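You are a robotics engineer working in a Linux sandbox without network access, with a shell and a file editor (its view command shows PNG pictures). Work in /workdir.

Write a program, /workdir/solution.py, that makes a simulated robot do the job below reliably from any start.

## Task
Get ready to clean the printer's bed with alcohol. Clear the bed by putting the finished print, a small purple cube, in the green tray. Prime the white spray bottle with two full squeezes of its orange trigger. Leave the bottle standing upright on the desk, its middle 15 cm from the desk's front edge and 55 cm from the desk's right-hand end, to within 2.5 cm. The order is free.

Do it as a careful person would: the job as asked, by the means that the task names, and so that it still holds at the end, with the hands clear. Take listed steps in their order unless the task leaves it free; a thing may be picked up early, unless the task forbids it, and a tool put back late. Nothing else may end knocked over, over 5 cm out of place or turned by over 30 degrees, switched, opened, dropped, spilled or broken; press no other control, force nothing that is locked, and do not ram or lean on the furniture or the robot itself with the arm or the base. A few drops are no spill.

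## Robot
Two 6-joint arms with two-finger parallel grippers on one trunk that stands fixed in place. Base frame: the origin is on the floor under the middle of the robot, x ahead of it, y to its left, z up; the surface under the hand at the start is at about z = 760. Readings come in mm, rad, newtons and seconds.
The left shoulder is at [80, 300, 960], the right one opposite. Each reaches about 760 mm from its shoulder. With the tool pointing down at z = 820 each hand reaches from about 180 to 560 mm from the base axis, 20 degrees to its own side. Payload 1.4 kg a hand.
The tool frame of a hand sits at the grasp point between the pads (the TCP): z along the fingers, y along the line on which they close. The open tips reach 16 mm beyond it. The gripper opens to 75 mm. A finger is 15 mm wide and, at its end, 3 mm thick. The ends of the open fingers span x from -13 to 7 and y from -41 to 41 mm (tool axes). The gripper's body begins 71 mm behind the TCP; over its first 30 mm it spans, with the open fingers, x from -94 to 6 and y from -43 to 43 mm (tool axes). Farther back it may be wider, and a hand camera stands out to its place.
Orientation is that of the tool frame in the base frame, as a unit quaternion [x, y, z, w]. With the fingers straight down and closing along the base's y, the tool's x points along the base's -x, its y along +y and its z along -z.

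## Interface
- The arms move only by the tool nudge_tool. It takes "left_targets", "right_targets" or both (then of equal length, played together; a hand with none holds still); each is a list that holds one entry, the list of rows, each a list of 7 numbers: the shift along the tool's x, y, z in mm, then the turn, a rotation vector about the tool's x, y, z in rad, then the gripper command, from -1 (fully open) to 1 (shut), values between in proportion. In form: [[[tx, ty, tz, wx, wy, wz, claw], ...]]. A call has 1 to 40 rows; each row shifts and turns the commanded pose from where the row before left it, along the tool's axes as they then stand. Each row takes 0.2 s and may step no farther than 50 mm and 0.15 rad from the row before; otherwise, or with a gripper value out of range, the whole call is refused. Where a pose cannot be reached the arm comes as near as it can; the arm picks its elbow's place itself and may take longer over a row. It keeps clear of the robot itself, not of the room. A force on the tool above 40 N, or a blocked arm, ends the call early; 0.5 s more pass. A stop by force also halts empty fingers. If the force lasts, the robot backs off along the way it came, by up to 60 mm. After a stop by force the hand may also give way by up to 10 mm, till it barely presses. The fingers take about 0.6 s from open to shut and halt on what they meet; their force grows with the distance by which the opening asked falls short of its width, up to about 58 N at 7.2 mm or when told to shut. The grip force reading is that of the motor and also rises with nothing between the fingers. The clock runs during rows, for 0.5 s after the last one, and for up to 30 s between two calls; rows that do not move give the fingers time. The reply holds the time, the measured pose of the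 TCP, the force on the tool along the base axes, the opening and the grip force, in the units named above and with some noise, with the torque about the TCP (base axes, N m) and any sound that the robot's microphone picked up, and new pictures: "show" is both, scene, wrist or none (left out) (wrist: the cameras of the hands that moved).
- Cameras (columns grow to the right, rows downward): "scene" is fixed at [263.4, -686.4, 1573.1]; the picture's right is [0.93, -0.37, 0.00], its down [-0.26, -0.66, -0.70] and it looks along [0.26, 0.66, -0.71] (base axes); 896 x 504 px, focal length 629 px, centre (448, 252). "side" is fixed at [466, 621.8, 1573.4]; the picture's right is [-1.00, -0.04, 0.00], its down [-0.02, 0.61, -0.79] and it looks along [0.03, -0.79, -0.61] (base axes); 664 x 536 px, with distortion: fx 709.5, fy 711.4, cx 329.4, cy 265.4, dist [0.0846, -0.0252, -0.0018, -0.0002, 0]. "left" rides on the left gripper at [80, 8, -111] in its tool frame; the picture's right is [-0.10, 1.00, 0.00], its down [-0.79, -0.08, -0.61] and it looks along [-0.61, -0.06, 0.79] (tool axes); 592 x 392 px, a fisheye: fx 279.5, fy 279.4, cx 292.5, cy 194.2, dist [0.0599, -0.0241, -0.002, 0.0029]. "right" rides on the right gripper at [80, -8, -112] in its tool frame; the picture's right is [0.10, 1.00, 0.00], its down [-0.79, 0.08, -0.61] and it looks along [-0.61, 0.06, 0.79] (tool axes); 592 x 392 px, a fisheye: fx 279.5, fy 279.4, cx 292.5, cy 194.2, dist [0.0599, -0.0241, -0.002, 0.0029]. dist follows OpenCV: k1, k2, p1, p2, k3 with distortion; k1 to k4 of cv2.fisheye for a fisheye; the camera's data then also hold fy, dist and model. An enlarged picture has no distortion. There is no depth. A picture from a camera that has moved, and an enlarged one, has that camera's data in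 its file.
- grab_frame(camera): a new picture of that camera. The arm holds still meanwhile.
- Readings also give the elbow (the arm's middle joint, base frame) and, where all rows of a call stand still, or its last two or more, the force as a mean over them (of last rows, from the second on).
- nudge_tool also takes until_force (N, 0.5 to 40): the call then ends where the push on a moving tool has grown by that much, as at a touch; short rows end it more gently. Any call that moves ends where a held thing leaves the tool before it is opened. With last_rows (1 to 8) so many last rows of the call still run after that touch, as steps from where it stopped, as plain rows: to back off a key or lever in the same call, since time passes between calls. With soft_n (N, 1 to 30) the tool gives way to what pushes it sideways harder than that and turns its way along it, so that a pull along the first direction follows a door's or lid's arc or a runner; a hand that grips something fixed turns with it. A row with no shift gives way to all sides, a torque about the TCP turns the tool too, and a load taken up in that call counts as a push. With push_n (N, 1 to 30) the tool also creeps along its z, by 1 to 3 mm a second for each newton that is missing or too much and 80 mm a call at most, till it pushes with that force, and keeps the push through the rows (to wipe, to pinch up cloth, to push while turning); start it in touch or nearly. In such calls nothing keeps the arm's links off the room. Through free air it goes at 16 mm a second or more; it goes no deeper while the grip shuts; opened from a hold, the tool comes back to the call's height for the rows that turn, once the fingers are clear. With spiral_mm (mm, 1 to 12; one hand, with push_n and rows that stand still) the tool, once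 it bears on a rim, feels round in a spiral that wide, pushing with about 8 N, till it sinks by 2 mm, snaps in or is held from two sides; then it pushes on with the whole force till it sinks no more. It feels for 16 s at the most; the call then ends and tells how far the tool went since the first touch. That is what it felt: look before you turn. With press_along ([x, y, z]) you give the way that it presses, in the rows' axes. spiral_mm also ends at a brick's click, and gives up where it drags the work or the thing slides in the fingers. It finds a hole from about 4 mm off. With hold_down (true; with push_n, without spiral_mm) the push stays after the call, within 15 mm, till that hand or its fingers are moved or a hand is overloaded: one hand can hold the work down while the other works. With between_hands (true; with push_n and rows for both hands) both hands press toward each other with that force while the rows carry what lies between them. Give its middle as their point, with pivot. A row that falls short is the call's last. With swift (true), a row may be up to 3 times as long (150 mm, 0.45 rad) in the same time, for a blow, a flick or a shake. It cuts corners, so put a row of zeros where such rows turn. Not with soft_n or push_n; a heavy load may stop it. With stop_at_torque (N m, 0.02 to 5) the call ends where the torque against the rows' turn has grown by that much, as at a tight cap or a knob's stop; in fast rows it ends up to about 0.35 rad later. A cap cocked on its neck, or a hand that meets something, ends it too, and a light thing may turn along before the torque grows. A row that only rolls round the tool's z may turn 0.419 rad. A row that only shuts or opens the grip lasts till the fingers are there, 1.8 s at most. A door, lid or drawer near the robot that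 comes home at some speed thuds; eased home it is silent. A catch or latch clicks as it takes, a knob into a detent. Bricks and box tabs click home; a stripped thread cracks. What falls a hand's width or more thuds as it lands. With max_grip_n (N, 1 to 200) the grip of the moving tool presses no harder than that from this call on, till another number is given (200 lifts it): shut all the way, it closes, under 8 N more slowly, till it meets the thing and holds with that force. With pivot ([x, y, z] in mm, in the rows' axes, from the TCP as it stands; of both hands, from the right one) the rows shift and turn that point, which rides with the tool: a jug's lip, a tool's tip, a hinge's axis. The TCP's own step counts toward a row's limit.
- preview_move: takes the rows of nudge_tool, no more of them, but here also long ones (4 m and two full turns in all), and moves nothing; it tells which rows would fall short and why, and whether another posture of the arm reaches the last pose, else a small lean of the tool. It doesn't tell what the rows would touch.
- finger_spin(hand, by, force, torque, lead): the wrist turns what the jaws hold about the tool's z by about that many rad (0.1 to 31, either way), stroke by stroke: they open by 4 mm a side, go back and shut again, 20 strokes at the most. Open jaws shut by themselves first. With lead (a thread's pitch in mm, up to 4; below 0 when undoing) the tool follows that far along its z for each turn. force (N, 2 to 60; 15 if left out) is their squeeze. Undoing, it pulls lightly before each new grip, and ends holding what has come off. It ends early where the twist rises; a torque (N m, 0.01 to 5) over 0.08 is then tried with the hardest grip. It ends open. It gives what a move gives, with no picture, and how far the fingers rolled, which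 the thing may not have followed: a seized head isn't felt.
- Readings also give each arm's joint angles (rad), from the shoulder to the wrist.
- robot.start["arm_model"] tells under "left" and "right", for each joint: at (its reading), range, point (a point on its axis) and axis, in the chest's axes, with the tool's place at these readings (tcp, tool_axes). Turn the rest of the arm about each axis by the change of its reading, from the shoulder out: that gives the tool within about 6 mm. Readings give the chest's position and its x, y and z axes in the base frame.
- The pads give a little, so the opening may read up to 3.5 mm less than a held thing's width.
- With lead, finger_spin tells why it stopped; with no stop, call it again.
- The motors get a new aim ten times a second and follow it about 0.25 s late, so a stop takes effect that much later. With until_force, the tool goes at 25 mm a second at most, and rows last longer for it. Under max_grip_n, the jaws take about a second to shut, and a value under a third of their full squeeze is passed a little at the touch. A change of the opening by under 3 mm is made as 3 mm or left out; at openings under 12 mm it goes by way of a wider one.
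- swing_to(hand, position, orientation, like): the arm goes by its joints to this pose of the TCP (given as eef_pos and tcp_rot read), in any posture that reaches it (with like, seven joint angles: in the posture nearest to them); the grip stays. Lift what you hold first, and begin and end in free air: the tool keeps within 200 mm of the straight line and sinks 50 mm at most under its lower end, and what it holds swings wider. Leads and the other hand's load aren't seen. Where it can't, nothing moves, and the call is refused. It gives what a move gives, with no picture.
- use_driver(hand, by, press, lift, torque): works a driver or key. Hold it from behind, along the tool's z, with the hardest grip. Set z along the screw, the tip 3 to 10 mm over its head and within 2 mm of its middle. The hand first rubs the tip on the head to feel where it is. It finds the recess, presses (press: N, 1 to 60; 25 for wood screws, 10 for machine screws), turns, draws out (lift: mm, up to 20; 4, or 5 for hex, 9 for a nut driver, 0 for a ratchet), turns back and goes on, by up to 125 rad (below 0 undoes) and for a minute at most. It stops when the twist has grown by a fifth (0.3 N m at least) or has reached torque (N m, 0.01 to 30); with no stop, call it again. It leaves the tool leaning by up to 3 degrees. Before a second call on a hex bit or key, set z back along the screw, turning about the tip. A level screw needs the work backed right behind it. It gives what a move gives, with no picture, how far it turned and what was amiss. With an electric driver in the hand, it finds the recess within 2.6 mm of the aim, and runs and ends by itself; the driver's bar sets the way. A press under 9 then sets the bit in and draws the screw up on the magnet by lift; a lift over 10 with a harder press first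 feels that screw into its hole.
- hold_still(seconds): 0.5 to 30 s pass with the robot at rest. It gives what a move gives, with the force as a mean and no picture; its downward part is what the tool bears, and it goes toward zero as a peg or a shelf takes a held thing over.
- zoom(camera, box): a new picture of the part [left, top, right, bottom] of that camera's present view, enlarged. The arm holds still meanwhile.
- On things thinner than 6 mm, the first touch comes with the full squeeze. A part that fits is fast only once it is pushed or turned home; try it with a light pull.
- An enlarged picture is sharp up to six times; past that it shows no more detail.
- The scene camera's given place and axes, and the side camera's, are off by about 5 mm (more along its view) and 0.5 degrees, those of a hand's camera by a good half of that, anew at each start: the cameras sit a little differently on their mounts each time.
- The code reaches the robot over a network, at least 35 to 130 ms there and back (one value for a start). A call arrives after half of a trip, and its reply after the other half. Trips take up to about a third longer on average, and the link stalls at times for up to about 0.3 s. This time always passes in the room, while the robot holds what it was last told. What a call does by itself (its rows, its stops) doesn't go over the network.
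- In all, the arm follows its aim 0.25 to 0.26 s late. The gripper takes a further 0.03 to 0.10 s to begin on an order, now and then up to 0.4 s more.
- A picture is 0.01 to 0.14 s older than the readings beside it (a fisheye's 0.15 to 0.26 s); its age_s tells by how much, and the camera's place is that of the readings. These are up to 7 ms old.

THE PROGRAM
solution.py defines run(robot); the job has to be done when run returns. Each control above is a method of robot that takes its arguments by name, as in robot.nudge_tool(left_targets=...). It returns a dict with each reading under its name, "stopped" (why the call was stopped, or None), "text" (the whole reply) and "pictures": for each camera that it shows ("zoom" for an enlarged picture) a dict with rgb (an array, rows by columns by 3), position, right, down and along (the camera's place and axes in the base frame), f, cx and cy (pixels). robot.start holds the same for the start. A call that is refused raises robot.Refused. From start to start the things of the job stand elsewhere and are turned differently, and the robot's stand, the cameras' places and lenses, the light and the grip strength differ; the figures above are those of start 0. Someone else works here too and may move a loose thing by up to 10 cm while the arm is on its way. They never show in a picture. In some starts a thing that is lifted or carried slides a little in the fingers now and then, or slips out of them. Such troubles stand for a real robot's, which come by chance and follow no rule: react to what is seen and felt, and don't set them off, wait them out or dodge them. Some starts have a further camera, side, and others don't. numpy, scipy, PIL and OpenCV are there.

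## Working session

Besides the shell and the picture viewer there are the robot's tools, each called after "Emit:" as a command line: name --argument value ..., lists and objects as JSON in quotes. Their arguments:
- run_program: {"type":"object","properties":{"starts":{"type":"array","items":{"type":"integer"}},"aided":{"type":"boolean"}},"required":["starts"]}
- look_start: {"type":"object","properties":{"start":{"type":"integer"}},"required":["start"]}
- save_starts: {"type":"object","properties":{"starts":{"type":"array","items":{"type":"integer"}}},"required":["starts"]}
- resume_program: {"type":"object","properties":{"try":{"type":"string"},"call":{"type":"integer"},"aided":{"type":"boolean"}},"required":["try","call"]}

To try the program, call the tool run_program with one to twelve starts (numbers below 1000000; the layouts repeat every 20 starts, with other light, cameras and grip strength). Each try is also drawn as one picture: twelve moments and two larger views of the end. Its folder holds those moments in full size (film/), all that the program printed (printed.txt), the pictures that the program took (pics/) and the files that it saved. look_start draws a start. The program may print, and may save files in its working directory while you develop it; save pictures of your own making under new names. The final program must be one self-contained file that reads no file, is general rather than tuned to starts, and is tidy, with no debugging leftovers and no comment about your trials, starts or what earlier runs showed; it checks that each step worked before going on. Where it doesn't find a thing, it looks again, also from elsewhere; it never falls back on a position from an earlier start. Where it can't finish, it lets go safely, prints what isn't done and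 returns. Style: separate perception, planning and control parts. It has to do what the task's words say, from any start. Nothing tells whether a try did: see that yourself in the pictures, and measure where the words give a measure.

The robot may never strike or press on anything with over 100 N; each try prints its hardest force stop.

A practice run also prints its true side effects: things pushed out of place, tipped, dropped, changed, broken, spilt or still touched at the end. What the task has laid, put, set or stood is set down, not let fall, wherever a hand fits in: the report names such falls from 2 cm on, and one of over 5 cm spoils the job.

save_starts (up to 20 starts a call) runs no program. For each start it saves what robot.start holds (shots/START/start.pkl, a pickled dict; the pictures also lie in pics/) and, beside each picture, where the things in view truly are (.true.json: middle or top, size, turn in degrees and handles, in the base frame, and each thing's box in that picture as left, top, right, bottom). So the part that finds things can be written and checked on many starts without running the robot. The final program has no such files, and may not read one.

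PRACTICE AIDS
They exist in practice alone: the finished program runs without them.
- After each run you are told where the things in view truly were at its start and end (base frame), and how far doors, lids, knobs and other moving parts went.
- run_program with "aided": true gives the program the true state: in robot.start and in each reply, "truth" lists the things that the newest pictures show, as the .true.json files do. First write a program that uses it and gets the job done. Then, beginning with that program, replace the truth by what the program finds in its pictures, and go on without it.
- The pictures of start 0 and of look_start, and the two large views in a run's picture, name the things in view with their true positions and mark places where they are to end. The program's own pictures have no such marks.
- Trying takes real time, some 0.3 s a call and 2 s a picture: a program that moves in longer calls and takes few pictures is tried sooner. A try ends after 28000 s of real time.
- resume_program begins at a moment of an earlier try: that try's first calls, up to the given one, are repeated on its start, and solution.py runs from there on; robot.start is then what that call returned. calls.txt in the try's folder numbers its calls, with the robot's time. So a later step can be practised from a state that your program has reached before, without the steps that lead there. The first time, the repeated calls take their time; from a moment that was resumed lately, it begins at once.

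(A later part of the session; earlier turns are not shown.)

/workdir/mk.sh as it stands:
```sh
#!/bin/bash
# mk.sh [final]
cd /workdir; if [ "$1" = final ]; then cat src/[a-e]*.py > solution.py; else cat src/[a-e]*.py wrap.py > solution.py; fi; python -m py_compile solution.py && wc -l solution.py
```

```bash
cd /workdir && cat src/d_control.py src/e_job.py
```

```text
# =============================================================================
# Control: move one arm, work its gripper and look through its camera
# =============================================================================

# Friction lets each joint rest this far behind its command, whichever way it last turned.
JOINT_PLAY = np.array([2.5, 11.0, 7.0, 6.0, 4.0, 3.0]) / 1000
JOINT_STIFFNESS = np.array([80.0, 80.0, 80.0, 10.0, 10.0, 10.0])
MOST_SAG, MOST_LOAD, MOST_MISS = 0.04, 14.0, 35.0


class Arm:
    """One arm, with its latest readings and the offsets of its joints that its pictures have shown.

    The offsets turn the hand far more than they shift it, at least where it stands at the start.
    The joints are soft, so their command has four parts: the angles wanted, a lead that takes up
    their play, the bend that a load (N) gives them, and the sag, which is what else the readings show.
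    """

    def __init__(self, robot, side):
        self.robot, self.side = robot, side
        self.reach = Reach(robot.start["arm_model"][side], np.array(robot.start["chest position"]))
        self.belief, self.mount, self.claw = Belief(), None, -1.0
        self._note(robot.start, anew=True)
        self.modes = self.reach.modes(self.reading) * HAND_DOUBT
        self._view(robot.start["pictures"][side])

    def _note(self, reply, anew):
        turned = Rotation.from_quat(reply[f"{self.side}_tcp_rot"]).as_matrix()
        self.reading = Pose(np.array(reply[f"{self.side}_eef_pos"], float), turned)
        self.angles, self.opening = self.reach.angles(self.reading), reply[f"{self.side}_gripper_width"]
        if anew:
            self.command, self.lead, self.load = self.angles, np.zeros(6), 0.0

    def _view(self, picture):
        angles = self.angles
        carrier = Carrier(self.reading, lambda offsets: self.reach.pose(angles + self.modes @ offsets), self.opening)
        if self.mount is None:
            self.mount = find_mount(View(picture, carrier))
        return View(picture, carrier, self.belief, np.zeros(3) if self.mount is None else self.mount)

    def _play(self, rows, **options):
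        """Run the rows; gives the last reply, which tells if they were stopped."""
        for first in range(0, len(rows), 40):
            batch = [[float(value) for value in row] for row in rows[first:first + 40]]
            reply = self.robot.nudge_tool(**{f"{self.side}_targets": [batch]}, **options)
            self._note(reply, anew=reply["stopped"] or "out of reach" in reply["text"])
            if reply["stopped"]:
                break
        return reply

    def _still(self, count):
        return [[0, 0, 0, 0, 0, 0, self.claw]] * count

    def _wait(self, **options):
        """Hold still until the arm has stopped swinging; gives the last reply."""
        for _ in range(4):
            before = self.reading
            reply = self._play(self._still(1), **options)
            if distance(before, self.reading) < 2.5:
                break
        return reply

    def _bend(self, angles, load):
        return load * self.reach.levers(angles) / JOINT_STIFFNESS

    def _follow(self, poses, sag, load):
        """Go through the poses, while the allowances for sag and load change to those given."""
        angles, rows = self.angles, []
        allowances = np.linspace(np.r_[self.sag, self.load], np.r_[sag, load], len(poses) + 1)[1:]
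        for pose, allowance in zip(poses, allowances):
            step = self.reach.angles(pose) - self.offsets - angles
            step[(np.abs(step) < 0.002 + 0.15 * JOINT_PLAY) & (step * self.lead <= 0)] = 0
            angles, self.lead = angles + step, np.where(step == 0, self.lead, JOINT_PLAY * np.sign(step))
            command = angles + self.lead + allowance[:6] + self._bend(angles, allowance[6])
            before, self.command = self.reach.pose(self.command), command.clip(*self.reach.limits.T)
            after = self.reach.pose(self.command)
            shift, swing = before.to_own(after.place), turn_vector(before.axes.T @ after.axes)
            parts = 1 + int(max(np.linalg.norm(shift) / 45, np.linalg.norm(swing) / 0.14))
            stops = between(before, after, np.linspace(0, 1, parts + 1))
            rows += [[*(b - a) @ axes, *swing / parts, self.claw] for a, b, axes in zip(stops.place, stops.place[1:], stops.axes)]
        self.load = load
        stopped = self._play(rows)["stopped"]
        if stopped:
            raise Setback(f"the {self.side} arm was {stopped}")

    @property
    def offsets(self):
        return self.modes @ self.belief.offsets

    @property
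    def pose(self):
        return self.reach.pose(self.angles + self.offsets)

    @property
    def sag(self):
        return (self.command - self.lead - self._bend(self.angles, self.load) - self.angles).clip(-MOST_SAG, MOST_SAG)

    def margin(self, poses):
        return self.reach.margin(poses, self.offsets)

    def miss(self, pose):
        return np.linalg.norm(self.pose.place - pose.place)

    def move(self, *points, speed=120.0, sag=None):
        """Go through the poses in straight lines, at that speed in mm a second.

        A touch falsifies the sag, so a move away from one is given the sag as it was in free air.
        """
        poses = []
        for start, end in zip((self.pose,) + points, points):
            count = 2 + int(distance(start, end) / min(0.2 * speed, 20))
            poses += map(Pose, *between(start, end, np.arange(1, count + 1) / count))
        self._follow(poses, self.sag if sag is None else sag, self.load)
        if self.miss(points[-1]) > 5:
            self._wait()
        if self.miss(points[-1]) > MOST_MISS:
            raise Setback(f"the {self.side} hand did not get to its place")

    def settle(self, pose, tolerance):
        """Take out what the soft joints leave over of a move to this pose, as long as that gets on."""
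        last = np.inf
        while tolerance < self.miss(pose) < 0.7 * last:
            last = self.miss(pose)
            self.move(pose, speed=80.0)

    def hop(self, pose, sag=None, load=None):
        """One short step. A loaded arm trails so far that a longer call would count as blocked."""
        poses = list(map(Pose, *between(self.pose, pose, (0.5, 1))))
        self._follow(poses, self.sag if sag is None else sag, self.load if load is None else load)

    def take_weight(self, sag):
        """Bear more and more of what the hand holds, until it comes off its support."""
        start = self.pose
        while self.pose.place[2] < start.place[2] + 7:
            if self.load > MOST_LOAD:
                raise Setback("a thing does not come off the desk")
            self.hop(start.moved(10 * UP), sag, self.load + (0.7 if self.load else 2.5))

    def give_weight(self, pose, sag):
        """Sink to the pose and hand the load over to what is below."""
        for load in np.linspace(self.load, 0, 6)[1:]:
            self.hop(pose, sag, load)

    def set_opening(self, opening, steps=1):
        claws = np.linspace(1 - 2 * self.opening / FULL_OPENING, 1 - 2 * opening / FULL_OPENING, steps + 1)[1:].clip(-1, 1)
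        self.claw = claws[-1]
        return self._play([[0, 0, 0, 0, 0, 0, claw] for claw in claws] + self._still(1), max_grip_n=200)

    def grip(self, force):
        """Shut the fingers with that force."""
        self.claw = 1.0
        return self._play(self._still(3), max_grip_n=force)

    def look(self):
        return self._view(self._wait(show="wrist")["pictures"][self.side])

    def zoom(self, view, points):
        """An enlarged picture of the part of the last view that holds these points."""
        pixels = view.project(points)
        box = np.clip([pixels.min(0) - 12, pixels.max(0) + 12], 0, view.size).astype(int)
        return self._view(self.robot.zoom(camera=self.side, box=box.ravel().tolist())["pictures"]["zoom"])


# =============================================================================
# The job
# =============================================================================

CUBE_GRIP, BOTTLE_GRIP, FULL_GRIP = 25.0, 40.0, 200.0
NARROW_OPENING, SQUEEZE_OPENING = 14.0, 63.0
NEAR_GOAL = GOAL_TOLERANCE / 2
ATTEMPTS = 8


class Job:
    """The right hand moves the cube and surveys the desk; the left hand works the bottle.

    A step returns True once it has seen that its part is done, and is run again until then.
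    """

    def __init__(self, robot):
        self.robot, self.world = robot, World()
        self.left, self.right = Arm(robot, "left"), Arm(robot, "right")
        self.fixed_cameras = [name for name in ("scene", "side") if name in robot.start["pictures"]]
        self.cube_grasp, self.cube_home, self.squeezes = None, None, 0

    def attempt(self, step):
        for _ in range(ATTEMPTS):
            try:
                if step():
                    return True
            except (Setback, self.robot.Refused) as setback:
                print(f"Setback: {setback}.")
                for arm in self.left, self.right:
                    arm.belief = Belief(arm.belief.offsets)
        return False

    # ---- getting about and looking ----

    def travel(self, arm, pose):
        if distance(arm.pose, pose) > 12:
            arm.move(*plan_path(self.world, arm, pose))

    def raise_hands(self):
        for arm in self.left, self.right:
            rest = rest_pose(self.world, arm)
            arm.move(arm.pose.moved(min(100, rest.place[2] - arm.pose.place[2]) * UP), rest)
        return True

    def rest(self):
        for arm in self.left, self.right:
            self.travel(arm, rest_pose(self.world, arm))
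        return True

    def see(self, arm, finder):
        """Look through the hand's camera; a find also tells how the hand truly lies."""
        view = arm.look()
        thing = finder(view)
        if thing:
            arm.belief = view.belief
        return view, thing

    def magnify(self, arm, view, thing):
        """Measure a thing more finely in an enlarged part of the last view."""
        view = arm.zoom(view, thing.to_world(np.vstack([part.corners for part in thing.shape.parts])))
        thing = refit(view, thing) or thing
        arm.belief = view.belief
        return view, thing

    def see_again(self, arm, thing, name, finder=None, limit=15.0):
        """Another look at a thing that was just measured; it must still be in its place.

        With a finder, the hand has come a good way since, and the thing may show farther off.
        """
        view, seen = self.see(arm, lambda view: track(view, thing, finder) if finder else refit(view, thing))
        if seen and seen.shape is CUBE:
            _, seen = self.magnify(arm, view, seen)
        if seen:
            self.world.note(**{name: seen})
        if not seen or change(thing, seen) > limit:
            raise Setback(f"the {name} has moved as the hand came near")
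        return getattr(self.world, name)

    def fixed_views(self):
        for name in self.fixed_cameras:
            yield View(self.robot.grab_frame(camera=name)["pictures"][name])

    def search(self, arm, finder, name):
        """Find a thing roughly: from here, from the fixed cameras, then from all over the desk."""
        def finds():
            yield seek(arm.look(), finder)
            yield from map(finder, self.fixed_views())
            for spot in search_spots(arm):
                self.travel(arm, plan_vantage(self.world, arm, spot, 420, 55 * DEG))
                yield seek(arm.look(), finder)

        for thing in filter(None, finds()):
            return thing
        raise Setback(f"the {name} was not found")

    def inspect(self, arm, rough, finder, name):
        """Measure a thing from near by; where it doesn't show, search for it and look from elsewhere."""
        for steeper, least in (0, 0.7), (15 * DEG, 0.6), (-10 * DEG, 0.5):
            rough = rough or self.search(arm, finder, name)
            target, span, slope = best_view(rough)
            self.travel(arm, plan_vantage(self.world, arm, target, span, slope + steeper))
            view = arm.look()
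            rough = seek(view, finder)
            if rough and rough.match > least:
                arm.belief = view.belief
                return view, rough
        raise Setback(f"the {name} was not where it had been seen")

    def overview(self):
        """Measure the desk's corner, the tray and the bottle in one picture; gives those that it shows."""
        arm = self.right
        self.rest()
        arm.set_opening(NARROW_OPENING)
        for shift in (0, 0, 0), (-10, -60, 10), (20, 40, -30):
            self.travel(arm, rest_pose(self.world, arm).moved(shift))
            _, found = self.see(arm, lambda view: survey(view, self.world.bottle))
            if found:
                self.world.note(**found)
                return found
        raise Setback("the desk's corner and the tray were not found")

    def get_bearings(self):
        self.overview()
        if not self.world.bottle:
            self.world.bottle = next(filter(None, map(find_bottle, self.fixed_views())), None)
        return True

    # ---- the cube ----

    def holds_cube(self):
        return self.right.claw > 0.9 and 0.6 * CUBE_SIZE < self.right.opening < 1.5 * CUBE_SIZE

    def inspect_tray(self):
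        """Measure the tray from above; gives an enlarged view of it."""
        view, tray = self.magnify(self.right, *self.inspect(self.right, self.world.tray, find_tray, "tray"))
        self.world.note(tray=tray)
        return view

    def inspect_cube(self):
        view, cube = self.inspect(self.right, None, find_cube, "cube")
        if cube.level == BED_Z:
            cube, self.world.bed = fit(view, [cube, find_bed(view, cube)], 12.0)
            self.right.belief = view.belief
        return self.magnify(self.right, view, cube)[1]

    def pick_cube(self, rough):
        arm = self.right
        self.cube_grasp = grasp = plan_cube_grasp(self.world, arm, rough)
        self.travel(arm, hovering(grasp.pose(rough)))
        cube = self.see_again(arm, rough, "cube", find_cube, 20.0)
        sag = arm.sag
        try:
            arm.move(hovering(grasp.pose(cube), CUBE_HOVER / 2), speed=80.0)
            cube = self.see_again(arm, cube, "cube")
            arm.move(grasp.pose(cube), speed=50.0)
            arm.settle(grasp.pose(cube), 5.0)
            if arm.miss(grasp.pose(cube)) > 9:
                raise Setback("the hand does not get down to the cube")
            arm.grip(CUBE_GRIP)
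            if not self.holds_cube():
                arm.set_opening(FULL_OPENING)
                raise Setback("the cube was missed")
            self.cube_home = arm.pose
        finally:
            arm.move(hovering(grasp.pose(cube)), speed=80.0, sag=sag)

    def set_cube_down(self, pose):
        arm, sag = self.right, self.right.sag
        try:
            arm.move(hovering(pose, 12), speed=60.0)
            arm.move(pose, speed=40.0)
            arm.settle(pose, 8.0)
            arm.set_opening(RELEASE_OPENING)
        finally:
            arm.move(hovering(pose), speed=80.0, sag=sag)

    def put_cube(self):
        arm, world = self.right, self.world
        drop, rough = plan_cube_drop(world, arm, self.cube_grasp), world.tray
        self.travel(arm, hovering(drop.pose(rough)))
        if not self.holds_cube():
            raise Setback("the cube has slipped from the fingers")
        self.see_again(arm, rough, "tray", find_tray, 28.0)
        arm.move(hovering(drop.pose(world.tray), 0.7 * CUBE_HOVER), speed=60.0)
        self.see_again(arm, world.tray, "tray")
        self.set_cube_down(drop.pose(world.tray))

    def clear_bed(self):
        if self.holds_cube():
            self.inspect_tray()
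        else:
            self.right.set_opening(FULL_OPENING)
            view = self.inspect_tray()
            if shows_cube_in(view, self.world.tray):
                return True
            self.world.tray_room = map_tray(view, self.world.tray)
            self.pick_cube(self.inspect_cube())
        self.put_cube()
        return False

    def free_hand(self):
        """Put the cube back where it was taken from, if it is still held."""
        if self.holds_cube():
            self.travel(self.right, hovering(self.cube_home))
            self.set_cube_down(self.cube_home)
        return True

    # ---- the bottle ----

    @contextmanager
    def round_neck(self, point, opening, places=()):
        """Bring the left hand's open fingers round the bottle's neck, and take them away again."""
        arm, world = self.left, self.world
        arm.set_opening(opening)
        world.bottle = rough = self.inspect(arm, world.bottle, find_bottle, "bottle")[1]
        grasp = plan_neck_grasp(world, arm, point, [rough.place, *places])
        first, *others = stand_offs(arm, grasp.pose(rough))
        self.travel(arm, backed_off(grasp.pose(rough), first))
        self.see_again(arm, rough, "bottle", find_bottle, 40.0)
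        sag = arm.sag
        try:
            for back in others:
                arm.move(backed_off(grasp.pose(world.bottle), back), speed=80.0)
                self.see_again(arm, world.bottle, "bottle")
            arm.settle(backed_off(grasp.pose(world.bottle), others[-1]), 4.5)
            arm.move(grasp.pose(world.bottle), speed=50.0)
            arm.settle(grasp.pose(world.bottle), 4.0)
            yield grasp
        finally:
            arm.set_opening(opening, steps=3)
            arm.move(backed_off(arm.pose, BOTTLE_STAND_OFFS[1] + 10), speed=60.0, sag=sag)

    def squeeze(self):
        """Pull the trigger once and let it spring back. It clicks at the end of a full stroke."""
        arm = self.left
        replies = [arm.set_opening(SQUEEZE_OPENING), arm.grip(FULL_GRIP)]
        arm.set_opening(SQUEEZE_OPENING, steps=4)
        arm.set_opening(FULL_OPENING)
        if not any("click" in str(reply.get("heard")) for reply in replies):
            raise Setback("the trigger did not go all the way")
        self.squeezes += 1

    def prime_bottle(self):
        if self.squeezes < SQUEEZES:
            with self.round_neck(SQUEEZE_POINT, FULL_OPENING) as grasp:
                self.squeeze()
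                while self.squeezes < SQUEEZES:
                    self.see_again(self.left, self.world.bottle, "bottle")
                    self.left.settle(grasp.pose(self.world.bottle), 5.0)
                    self.squeeze()
        return True

    def carry_bottle(self, surveyed):
        """Carry the bottle to the goal. The way is best known from the picture that showed both."""
        arm, world = self.left, self.world
        with self.round_neck(CARRY_POINT, CARRY_OPENING, [world.goal]):
            bottle = world.bottle
            unmoved = surveyed and np.linalg.norm(surveyed.place - bottle.place) < 35
            shift = world.way_to_goal(surveyed if unmoved else bottle)
            lift = carry_height(world, bottle.place + shift) * UP
            sag = arm.sag
            arm.grip(BOTTLE_GRIP)
            start, width = arm.pose, arm.opening
            if abs(width - 2 * COLLAR_RADIUS) > 9:
                raise Setback("the bottle was missed")
            try:
                arm.take_weight(sag)
                for pose in hops(arm.pose, start.moved(lift), start.moved(lift + shift), start.moved(8 * UP + shift)):
                    arm.hop(pose)
                    if abs(arm.opening - width) > 7 or arm.pose.place[2] > pose.place[2] + 15:
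                        raise Setback("the bottle has slipped in the fingers")
            finally:
                shift = (arm.pose.place - start.place) * [1, 1, 0]
                world.bottle = replace(bottle, place=bottle.place + shift)
                arm.give_weight(start.moved(shift), sag)

    def place_bottle(self):
        bottle = self.overview().get("bottle")
        if bottle and np.linalg.norm(self.world.way_to_goal(bottle)) < NEAR_GOAL:
            return True
        self.carry_bottle(bottle)
        return False


def run(robot):
    job = Job(robot)
    job.attempt(job.raise_hands)
    job.attempt(job.get_bearings)
    cleared = job.attempt(job.clear_bed)
    job.attempt(job.free_hand)
    job.attempt(job.rest)
    primed = job.attempt(job.prime_bottle)
    placed = job.attempt(job.place_bottle)
    cleared = cleared and job.attempt(job.clear_bed)
    job.attempt(job.free_hand)
    job.attempt(job.rest)
    parts = {"the cube is not in the tray": cleared, "the bottle is not primed": primed,
             "the bottle does not stand in its place": placed}
    undone = [part for part, done in parts.items() if not done]
    print(f"Not done: {'; '.join(undone)}." if undone else "The job is done.")
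```

```bash
cd /workdir && cat wrap.py ed.py show.py; ls runs
```

```text
# ---------------- DEV WRAPPER ----------------
import pickle, traceback, functools, time as _time
_run = run
_LOG = open('dbg.txt', 'w', buffering=1); _K = {}; _REC = []; _N = [0]
def _p(*a): print(*a, file=_LOG)
def _r(v, n=0): return '(' + ' '.join('%.*f' % (n, x) for x in np.ravel(v)) + ')'
def _truth(r):
    for t in r.get('truth') or []:
        n = t['name']
        if n == 'test cube':
            if any(u['name'] == n and u['centre'][2] > 850 for u in r['truth']) and t['centre'][2] < 850 or t['centre'][1] > 300: continue
            if t['centre'][2] < 850:
                if 'tray' not in _K: continue
                o = (np.array(t['centre']) - _K['tray']['centre']) @ turn(_K['tray']['yaw'] * DEG * UP)
                if min(np.hypot(o[0] + 32.3, o[1] + 3.9), np.hypot(o[0] + 67.7, o[1] - 3)) < 6: continue
            n = 'cube'
        n = {'finished parts tray': 'tray', 'alcohol spray': 'bottle', 'oak desk': 'desk', 'alcohol spray trigger': 'trig'}.get(n, n)
        if n in ('cube', 'tray', 'bottle') and n in _K and (np.abs(np.array(_K[n]['centre']) - t['centre']).max() > 0.5 or t['tilt'] != _K[n]['tilt']): _p('      T', n, t['centre'], t['yaw'], 'tilt', t['tilt'])
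        if n == 'trig' and n in _K and t['now'] != _K[n]['now']: _p('      T trig', t['now'])
        _K[n] = t
def _tt(what):
    t = _K.get(what if what != 'bed' else 'desk')
    if not t: return None
    c = np.array(t['centre']); a = t['yaw'] * DEG
    return {'cube': (c - [0, 0, 10], a), 'tray': (c - [0, 0, 15], a), 'desk': (c + [-416, -905, 380.], 0), 'bed': (c + [-35, -594, 528.], 0),
            'bottle': (c + [9.5 * np.cos(a), 9.5 * np.sin(a), -112], a - np.pi)}[what]
def _ts(t):
    if t is None: return 'None'
    what = {id(CUBE): 'cube', id(TRAY): 'tray', id(DESK): 'desk', id(BED): 'bed'}.get(id(t.shape), 'bottle'); T = _tt(what)
    s = f'{what}{_r(t.place)} y{t.yaw / DEG:.0f} m{t.match:.2f}'
    return s + (f' err{_r(t.place - T[0])} y{wrap(t.yaw - T[1], {"cube": np.pi / 2, "tray": np.pi}.get(what, 2 * np.pi)) / DEG:.0f}' if T else '')
class _Rob:
    def __init__(s, robot): s._r = robot; s.start = robot.start; s.Refused = robot.Refused; _truth(robot.start)
    def __getattr__(s, name):
        def call(**k):
            r = getattr(s._r, name)(**k); _N[0] += 1
            if name == 'nudge_tool':
                h = 'left' if 'left_targets' in k else 'right'; rows = np.array(k[h + '_targets'][0]); R = Rotation.from_quat(r[h + '_tcp_rot']).as_matrix()
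                opt = {a: b for a, b in k.items() if 'targets' not in a and a != 'press_along'}
                if not k.get('show') or r['stopped']: _p(f"  {_N[0]} {r['t']} {h[0]} n{len(rows)} d{_r(R @ rows[:, :3].sum(0))} -> {_r(r[h + '_eef_pos'], 1)} y{np.degrees(np.arctan2(R[0, 1] * -1, R[1, 1])):.0f} p{np.degrees(np.arcsin(-R[2, 2])):.0f} F{_r(r[h + '_wrist_force'])} w{r[h + '_gripper_width']} g{r[h + '_gripper_force']}", opt or '', r['stopped'] or '', *[l for l in r['text'].split('\n') if 'out of reach' in l or 'heard' in l])
            _truth(r); _REC.append({**r, 'call': _N[0], 'name': name, 'known': dict(_K)})
            return r
        return call
def _spy(name, fmt):
    f = globals()[name]
    def g(*a, **k):
        t0 = _time.process_time(); r = f(*a, **k); _p('   ', f'[{_N[0]}]', name, fmt(a, r), '%.1fs' % (_time.process_time() - t0)); return r
    globals()[name] = g
def _es(v):
    rd = v.reading if isinstance(v, Arm) else v.carrier.reading
    return f'E{_r(turn_vector(v.pose.axes @ rd.axes.T) / DEG, 1)}{_r(v.pose.place - rd.place)}'
for _n in 'find_cube', 'find_tray', 'find_bottle', 'find_desk': _spy(_n, lambda a, r: _ts(r) + ' ' + _es(a[0]))
for _n in 'plan_cube_grasp', 'plan_cube_drop', 'plan_neck_grasp': _spy(_n, lambda a, r: f'{_r(r.in_thing)} y{wrap(r.yaw) / DEG:.0f} p{r.pitch / DEG:.0f}')
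_spy('plan_path', lambda a, r: ' '.join(_r(p.place) for p in r) + ' c%.0f m%.0f' % (min(a[0].clearance(between(x, y, np.linspace(0, 1, 20)), a[1].opening).min() for x, y in zip([a[1].pose] + r, r)), min(a[1].margin(between(x, y, np.linspace(0, 1, 20))).min() for x, y in zip([a[1].pose] + r, r))))
_spy('shows_cube_in', lambda a, r: str(r))
_spy('find_mount', lambda a, r: 'None' if r is None else _r(r, 1))
_sa = Job.see_again
def _sa2(s, arm, *a, **k):
    r = _sa(s, arm, *a, **k); _p('   ', f'[{_N[0]}] again', _ts(r), _es(arm)); return r
Job.see_again = _sa2
_mg = Job.magnify
def _mg2(s, arm, *a, **k):
    r = _mg(s, arm, *a, **k); _p('   ', f'[{_N[0]}] zoom', _ts(r[1]), _es(arm)); return r
Job.magnify = _mg2
_fit = fit
def fit(view, things, reach):
    r = _fit(view, things, reach)
    if len(things) > 1:
        _p('   ', f'[{_N[0]}] fit', ' | '.join(map(_ts, r)), _es(view))
        d = [t for t in r if t.shape is DESK]; b = [t for t in r if t.shape is BOTTLE]
        if d and b: _p('      GOAL miss seen', _r(d[0].to_own(b[0].to_world(BOTTLE_MIDDLE))[:2] - [150, 550], 1), 'true', _r((_tt('bottle')[0] + 4.5 * turn(_tt('bottle')[1] * UP)[:, 0] - _tt('desk')[0])[:2] - [150, 550], 1) if 'bottle' in _K else '')
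    return r
for _n, _f in list(vars(Job).items()):
    if callable(_f) and _n not in ('__init__', 'travel', 'see', 'fixed_views', 'rest_pose', 'attempt', 'holds_cube', 'see_again', 'round_neck', 'rest', 'free_hand', 'inspect', 'magnify'):
        def _w(f=_f, n=_n):
            def g(*a, **k):
                if not n.startswith('_'): _p('==', n)
                try: return f(*a, **k)
                except Setback as e: _p('!! SETBACK', n, e); raise
            return g
        setattr(Job, _n, _w())
_move = Arm._follow; _JL = []
def _mv(s, pts, *a):
    l0 = s.lead.copy(); _move(s, pts, *a); _p('        miss', _r(s.pose.place - pts[-1].place, 1), 'sag', _r(1000 * s.sag), f'L{s.load:.1f}' if s.load else '')
    _JL.append((s.side, l0, s.lead.copy(), s.sag, s.reach.angles(s.reading), s.reach.angles(pts[-1]) - s.offsets, s.claw))
Arm._follow = _mv
def run(robot):
    pickle.dump(dict(robot.start), open('start.pkl', 'wb'))
    try: _run(_Rob(robot))
    except Exception: _p(traceback.format_exc()); raise
    finally:
        for r in _REC:
            for p in (r.get('pictures') or {}).values(): p['rgb'] = cv2.imencode('.png', p['rgb'])[1]
        pickle.dump(_JL, open('jl.pkl', 'wb')); pickle.dump(_REC, open('rec.pkl', 'wb'))
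def sub(s,a,b,n=1):
    assert s.count(a)>=1,a
    if n==1: assert s.count(a)==1,(a,s.count(a))
    return s.replace(a,b)
def cut(s,a,b,new):
    i=s.index(a); j=s.index(b,i) if b else len(s); return s[:i]+new+s[j:]
class F:
    def __init__(s,k): import glob; s.p=glob.glob(f'/workdir/src/{k}*.py')[0]; s.s=open(s.p).read()
    def sub(s,a,b,n=1): s.s=sub(s.s,a,b,n); open(s.p,'w').write(s.s); return s
    def cut(s,a,b,new): s.s=cut(s.s,a,b,new); open(s.p,'w').write(s.s); return s
import sys,glob,re
s=open(glob.glob(f'/workdir/runs/{sys.argv[1]}*/dbg.txt')[0]).read()
s=re.sub(r'\n +miss',' miss',s); s=re.sub(r" \d+\.\ds\n","\n",s); s=re.sub(r'\n +T ',' T ',s); s=re.sub(r'\.0\b','',s); s=re.sub(r' +',' ',s).replace("{'max_grip_n': ","{G").replace(', ',' ')
if len(sys.argv)>2:
    s=s[s.index(sys.argv[2]):]
if len(sys.argv)>3 and sys.argv[3] in s[1:]: s=s[:s.index(sys.argv[3],1)]
print(s)
002_start12
003_start1
004_start12
005_start21
005_start23
005_start27
005_start29
005_start31
005_start35
007_start3
008_start0
009_start0
009_start3
010_start0
011_start4
012_start1
012_start3
012_start4
013_start10
013_start5
013_start6
013_start7
013_start8
013_start9
```

```bash
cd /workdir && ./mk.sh
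```

```text
1631 solution.py
```

Emit:
run_program --starts '[8,7,11,13]' --aided true

```text
start 8: the program ran to its end; ended at 210 s after 126 calls; force stops 0; side effects: none; picture: runs/014_start8/film.png
truly, at the start (base frame, mm): test cube middle [690.0, -104.0, 918.0], turned -154.0 degrees; finished parts tray middle [472.0, -137.0, 775.0], turned -2.0 degrees; alcohol spray trigger middle [616.0, 25.0, 940.0], turned to -0.0 degrees (shut 0.0, open 20.0); alcohol spray middle [616.0, 56.0, 872.0], turned 90.0 degrees; oak desk middle [796.0, 395.0, 380.0], turned -90.0 degrees; printed bracket middle [412.0, -186.0, 782.0], turned -2.0 degrees; printed bracket middle [478.0, -184.0, 782.0], turned 10.0 degrees; test cube middle [440.0, -140.0, 774.0], turned 15.0 degrees; test cube middle [404.0, -132.0, 774.0], turned -2.0 degrees; printed gear middle [401.0, -82.0, 767.0], turned -2.0 degrees; printed gear middle [446.0, -80.0, 767.0], turned 18.0 degrees; printed gear middle [531.0, -92.0, 767.0], turned 38.0 degrees; front right levelling wheel middle [680.0, -285.0, 875.0], turned to -0.0 degrees (shut -1080.0, open 1080.0); printed bracket middle [695.0, 290.0, 778.0], turned -66.0 degrees; front left levelling wheel middle [680.0, -113.0, 875.0], turned to -0.0 degrees (shut -1080.0, open 1080.0); test cube middle [710.0, 408.0, 770.0], turned -39.0 degrees
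truly, at the end (base frame, mm): test cube middle [539.0, -165.0, 774.0], turned -169.0 degrees; finished parts tray middle [472.0, -137.0, 775.0], turned -2.0 degrees; alcohol spray trigger middle [511.0, 9.0, 940.0], turned to -0.0 degrees (shut 0.0, open 20.0); alcohol spray middle [520.0, 38.0, 872.0], turned 72.0 degrees; oak desk middle [796.0, 395.0, 380.0], turned -90.0 degrees; printed bracket middle [412.0, -186.0, 782.0], turned -2.0 degrees; test cube middle [404.0, -132.0, 774.0], turned -2.0 degrees; test cube middle [440.0, -140.0, 774.0], turned 15.0 degrees; printed gear middle [401.0, -82.0, 767.0], turned -2.0 degrees; printed bracket middle [478.0, -184.0, 782.0], turned 10.0 degrees; printed gear middle [446.0, -80.0, 767.0], turned 18.0 degrees; printed gear middle [531.0, -92.0, 767.0], turned 38.0 degrees; front left levelling wheel middle [680.0, -113.0, 875.0], turned to 0.0 degrees (shut -1080.0, open 1080.0); front right levelling wheel middle [680.0, -285.0, 875.0], turned to 0.0 degrees (shut -1080.0, open 1080.0); build sheet middle [762.0, -199.0, 907.0], turned -90.0 degrees; print bed middle [765.0, -199.0, 896.0], slid to 110.0 (shut -50.0, open 110.0)
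truly, parts that move: alcohol spray trigger turns from 0 (shut) to 20 (open) degrees: -0 at the start, -0 to 20 on the way, -0 at the end; front right levelling wheel turns from -1080 (shut) to 1080 (open) degrees: -0 at the start, -0 to -0 on the way, 0 at the end; front left levelling wheel turns from -1080 (shut) to 1080 (open) degrees: -0 at the start, -0 to -0 on the way, 0 at the end; print bed slides from -50 (shut) to 110 (open) mm: 110 at the start, 110 to 110 on the way, 110 at the end; printer start button slides from 0 (shut) to 2 (open) mm: -0 at the start, -0 to -0 on the way, -0 at the end; menu knob turns from 0 (shut) to 280 (open) degrees: 0 at the start, 0 to 0 on the way, 0 at the end; left hot end fan turns from 0 (shut) to 360 (open) degrees: 0 at the start, 0 to 0 on the way, 0 at the end; rear left levelling wheel turns from -1080 (shut) to 1080 (open) degrees: -0 at the start, -0 to -0 on the way, 0 at the end
Setback: the left arm was stopped in row 2 (left hand): the arm was blocked; the commanded pose is now the measured one.
The job is done.

start 7: the program ran to its end; ended at 1588 s after 380 calls; force stops 0; side effects: spray tipped; spray trigger was pressed out of turn; picture: runs/014_start7/film.png
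truly, at the start (base frame, mm): test cube middle [621.0, -213.0, 918.0], turned 126.0 degrees; finished parts tray middle [520.0, -205.0, 775.0], turned -22.0 degrees; alcohol spray trigger middle [486.0, 56.0, 940.0], turned to -0.0 degrees (shut 0.0, open 20.0); alcohol spray middle [486.0, 87.0, 872.0], turned 90.0 degrees; oak desk middle [746.0, 345.0, 380.0], turned -90.0 degrees; printed bracket middle [447.0, -230.0, 782.0], turned -22.0 degrees; printed bracket middle [510.0, -252.0, 782.0], turned -10.0 degrees; test cube middle [458.0, -177.0, 774.0], turned -22.0 degrees; test cube middle [489.0, -197.0, 774.0], turned -5.0 degrees; printed gear middle [472.0, -129.0, 767.0], turned -22.0 degrees; printed gear middle [515.0, -143.0, 767.0], turned -2.0 degrees; front right levelling wheel middle [630.0, -335.0, 875.0], turned to -0.0 degrees (shut -1080.0, open 1080.0); printed gear middle [590.0, -183.0, 767.0], turned 18.0 degrees; front left levelling wheel middle [630.0, -163.0, 875.0], turned to -0.0 degrees (shut -1080.0, open 1080.0); printed bracket middle [645.0, 240.0, 778.0], turned -66.0 degrees; test cube middle [660.0, 358.0, 770.0], turned -39.0 degrees
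truly, at the end (base frame, mm): test cube middle [544.0, -211.0, 774.0], turned 57.0 degrees; finished parts tray middle [520.0, -205.0, 775.0], turned -22.0 degrees; alcohol spray trigger middle [739.0, 150.0, 776.0], turned to -0.0 degrees (shut 0.0, open 20.0); alcohol spray middle [667.0, 166.0, 782.0], turned 102.0 degrees; oak desk middle [746.0, 345.0, 380.0], turned -90.0 degrees; printed bracket middle [447.0, -230.0, 782.0], turned -22.0 degrees; test cube middle [458.0, -177.0, 774.0], turned -22.0 degrees; test cube middle [489.0, -197.0, 774.0], turned -5.0 degrees; printed bracket middle [510.0, -252.0, 782.0], turned -10.0 degrees; printed gear middle [472.0, -129.0, 767.0], turned -22.0 degrees; printed gear middle [515.0, -143.0, 767.0], turned -2.0 degrees; front left levelling wheel middle [630.0, -163.0, 875.0], turned to -0.0 degrees (shut -1080.0, open 1080.0); front right levelling wheel middle [630.0, -335.0, 875.0], turned to -0.0 degrees (shut -1080.0, open 1080.0); printed gear middle [590.0, -183.0, 767.0], turned 18.0 degrees; printed bracket middle [645.0, 240.0, 778.0], turned -66.0 degrees; build sheet middle [712.0, -249.0, 907.0], turned -90.0 degrees
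truly, parts that move: alcohol spray trigger turns from 0 (shut) to 20 (open) degrees: -0 at the start, -0 to -0 on the way, -0 at the end; front right levelling wheel turns from -1080 (shut) to 1080 (open) degrees: -0 at the start, -0 to -0 on the way, -0 at the end; front left levelling wheel turns from -1080 (shut) to 1080 (open) degrees: -0 at the start, -0 to -0 on the way, -0 at the end; print bed slides from -50 (shut) to 110 (open) mm: 110 at the start, 110 to 110 on the way, 110 at the end; printer start button slides from 0 (shut) to 2 (open) mm: -0 at the start, -0 to -0 on the way, -0 at the end; menu knob turns from 0 (shut) to 280 (open) degrees: 0 at the start, 0 to 0 on the way, 0 at the end; right hot end fan turns from 0 (shut) to 360 (open) degrees: -0 at the start, -0 to -0 on the way, -0 at the end; right print head slides from 0 (shut) to 290 (open) mm: -0 at the start, -0 to -0 on the way, -0 at the end
Setback: the cube has moved as the hand came near.
Setback: the bottle has moved as the hand came near.
Setback: the bottle was not found.
Setback: the bottle was not found.
Setback: the bottle was not found.
Setback: the bottle was not found.
Setback: the bottle was not found.
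Setback: the bottle was not found.
Setback: the bottle was not found.
Setback: the bottle was not found.
Setback: the bottle was not found.
Setback: the bottle was not found.
Setback: the bottle was not found.
Setback: the bottle was not found.
Setback: the bottle was not found.
Setback: the bottle was not found.
Setback: the bottle was not found.
Not done: the bottle is not primed; the bottle does not stand in its place.

start 11: the program ran to its end; ended at 285 s after 133 calls; force stops 0; side effects: none; picture: runs/014_start11/film.png
truly, at the start (base frame, mm): test cube middle [630.0, -169.0, 918.0], turned 118.0 degrees; finished parts tray middle [417.0, -131.0, 775.0], turned 5.0 degrees; alcohol spray trigger middle [508.0, 121.0, 940.0], turned to -0.0 degrees (shut 0.0, open 20.0); alcohol spray middle [508.0, 152.0, 872.0], turned 90.0 degrees; oak desk middle [746.0, 395.0, 380.0], turned -90.0 degrees; printed bracket middle [364.0, -187.0, 782.0], turned 5.0 degrees; printed bracket middle [429.0, -177.0, 782.0], turned 17.0 degrees; test cube middle [385.0, -138.0, 774.0], turned 22.0 degrees; test cube middle [349.0, -134.0, 774.0], turned 5.0 degrees; front right levelling wheel middle [630.0, -285.0, 875.0], turned to -0.0 degrees (shut -1080.0, open 1080.0); printed gear middle [340.0, -86.0, 767.0], turned 5.0 degrees; printed gear middle [384.0, -78.0, 767.0], turned 25.0 degrees; printed gear middle [470.0, -79.0, 767.0], turned 45.0 degrees; printed bracket middle [645.0, 290.0, 778.0], turned -66.0 degrees; front left levelling wheel middle [630.0, -113.0, 875.0], turned to -0.0 degrees (shut -1080.0, open 1080.0); test cube middle [660.0, 408.0, 770.0], turned -39.0 degrees
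truly, at the end (base frame, mm): test cube middle [478.0, -141.0, 774.0], turned 115.0 degrees; finished parts tray middle [417.0, -131.0, 775.0], turned 5.0 degrees; alcohol spray trigger middle [475.0, 7.0, 940.0], turned to -0.0 degrees (shut 0.0, open 20.0); alcohol spray middle [478.0, 37.0, 872.0], turned 85.0 degrees; oak desk middle [746.0, 395.0, 380.0], turned -90.0 degrees; printed bracket middle [364.0, -187.0, 782.0], turned 5.0 degrees; test cube middle [349.0, -134.0, 774.0], turned 5.0 degrees; test cube middle [385.0, -138.0, 774.0], turned 22.0 degrees; printed gear middle [340.0, -86.0, 767.0], turned 5.0 degrees; printed bracket middle [429.0, -177.0, 782.0], turned 17.0 degrees; printed gear middle [384.0, -78.0, 767.0], turned 25.0 degrees; printed gear middle [470.0, -79.0, 767.0], turned 45.0 degrees; front left levelling wheel middle [630.0, -113.0, 875.0], turned to 0.0 degrees (shut -1080.0, open 1080.0); front right levelling wheel middle [630.0, -285.0, 875.0], turned to 0.0 degrees (shut -1080.0, open 1080.0); printed bracket middle [645.0, 290.0, 778.0], turned -66.0 degrees; build sheet middle [712.0, -199.0, 907.0], turned -90.0 degrees
truly, parts that move: alcohol spray trigger turns from 0 (shut) to 20 (open) degrees: -0 at the start, -0 to 20 on the way, -0 at the end; front right levelling wheel turns from -1080 (shut) to 1080 (open) degrees: -0 at the start, -0 to -0 on the way, 0 at the end; front left levelling wheel turns from -1080 (shut) to 1080 (open) degrees: -0 at the start, -0 to -0 on the way, 0 at the end; print bed slides from -50 (shut) to 110 (open) mm: 110 at the start, 110 to 110 on the way, 110 at the end; printer start button slides from 0 (shut) to 2 (open) mm: -0 at the start, -0 to -0 on the way, -0 at the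 end; menu knob turns from 0 (shut) to 280 (open) degrees: 0 at the start, 0 to 0 on the way, 0 at the end; rear left levelling wheel turns from -1080 (shut) to 1080 (open) degrees: -0 at the start, -0 to -0 on the way, 0 at the end; light bar switch turns from -13 (shut) to 13 (open) degrees: 13 at the start, 13 to 13 on the way, 13 at the end
Setback: the desk's corner and the tray were not found.
Setback: the desk's corner and the tray were not found.
Setback: the desk's corner and the tray were not found.
Setback: the desk's corner and the tray were not found.
Setback: the desk's corner and the tray were not found.
The job is done.

start 13: the program ran to its end; ended at 217 s after 143 calls; force stops 0; side effects: none; picture: runs/014_start13/film.png
truly, at the start (base frame, mm): test cube middle [667.0, -142.0, 918.0], turned -150.0 degrees; finished parts tray middle [484.0, -304.0, 775.0], turned -138.0 degrees; alcohol spray trigger middle [636.0, 100.0, 940.0], turned to -0.0 degrees (shut 0.0, open 20.0); alcohol spray middle [636.0, 131.0, 872.0], turned 90.0 degrees; oak desk middle [796.0, 395.0, 380.0], turned -90.0 degrees; printed bracket middle [446.0, -275.0, 782.0], turned -126.0 degrees; test cube middle [505.0, -280.0, 774.0], turned -121.0 degrees; printed gear middle [473.0, -377.0, 767.0], turned -98.0 degrees; printed bracket middle [493.0, -227.0, 782.0], turned -138.0 degrees; test cube middle [536.0, -260.0, 774.0], turned -138.0 degrees; printed gear middle [542.0, -327.0, 767.0], turned -118.0 degrees; printed gear middle [573.0, -293.0, 767.0], turned -138.0 degrees; front right levelling wheel middle [680.0, -285.0, 875.0], turned to -0.0 degrees (shut -1080.0, open 1080.0); printed bracket middle [695.0, 290.0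, 778.0], turned -66.0 degrees; front left levelling wheel middle [680.0, -113.0, 875.0], turned to -0.0 degrees (shut -1080.0, open 1080.0); test cube middle [710.0, 408.0, 770.0], turned -39.0 degrees
truly, at the end (base frame, mm): test cube middle [423.0, -332.0, 774.0], turned -136.0 degrees; finished parts tray middle [487.0, -303.0, 775.0], turned -138.0 degrees; alcohol spray trigger middle [529.0, 6.0, 940.0], turned to -0.0 degrees (shut 0.0, open 20.0); alcohol spray middle [530.0, 37.0, 872.0], turned 87.0 degrees; oak desk middle [796.0, 395.0, 380.0], turned -90.0 degrees; printed bracket middle [449.0, -274.0, 782.0], turned -126.0 degrees; printed bracket middle [495.0, -226.0, 782.0], turned -138.0 degrees; test cube middle [508.0, -279.0, 774.0], turned -121.0 degrees; test cube middle [539.0, -260.0, 774.0], turned -138.0 degrees; printed gear middle [476.0, -376.0, 767.0], turned -98.0 degrees; printed gear middle [545.0, -326.0, 767.0], turned -118.0 degrees; printed gear middle [576.0, -292.0, 767.0], turned -138.0 degrees; front left levelling wheel middle [680.0, -113.0, 875.0], turned to -0.0 degrees (shut -1080.0, open 1080.0); front right levelling wheel middle [680.0, -285.0, 875.0], turned to -0.0 degrees (shut -1080.0, open 1080.0); build sheet middle [761.0, -199.0, 907.0], turned -90.0 degrees; print bed middle [765.0, -199.0, 896.0], slid to 110.0 (shut -50.0, open 110.0)
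truly, parts that move: alcohol spray trigger turns from 0 (shut) to 20 (open) degrees: -0 at the start, -0 to 20 on the way, -0 at the end; front right levelling wheel turns from -1080 (shut) to 1080 (open) degrees: -0 at the start, -0 to -0 on the way, -0 at the end; front left levelling wheel turns from -1080 (shut) to 1080 (open) degrees: -0 at the start, -0 to -0 on the way, -0 at the end; print bed slides from -50 (shut) to 110 (open) mm: 110 at the start, 110 to 110 on the way, 110 at the end; menu knob turns from 0 (shut) to 280 (open) degrees: 0 at the start, 0 to 0 on the way, 0 at the end; rear left levelling wheel turns from -1080 (shut) to 1080 (open) degrees: -0 at the start, -0 to -0 on the way, -0 at the end; left hot end fan turns from 0 (shut) to 360 (open) degrees: 0 at the start, 0 to 0 on the way, 0 at the end; light bar switch turns from -13 (shut) to 13 (open) degrees: 13 at the start, 13 to 13 on the way, 13 at the end
Setback: the left arm was stopped in row 2 (left hand): the arm was blocked; the commanded pose is now the measured one.
The job is done.
```

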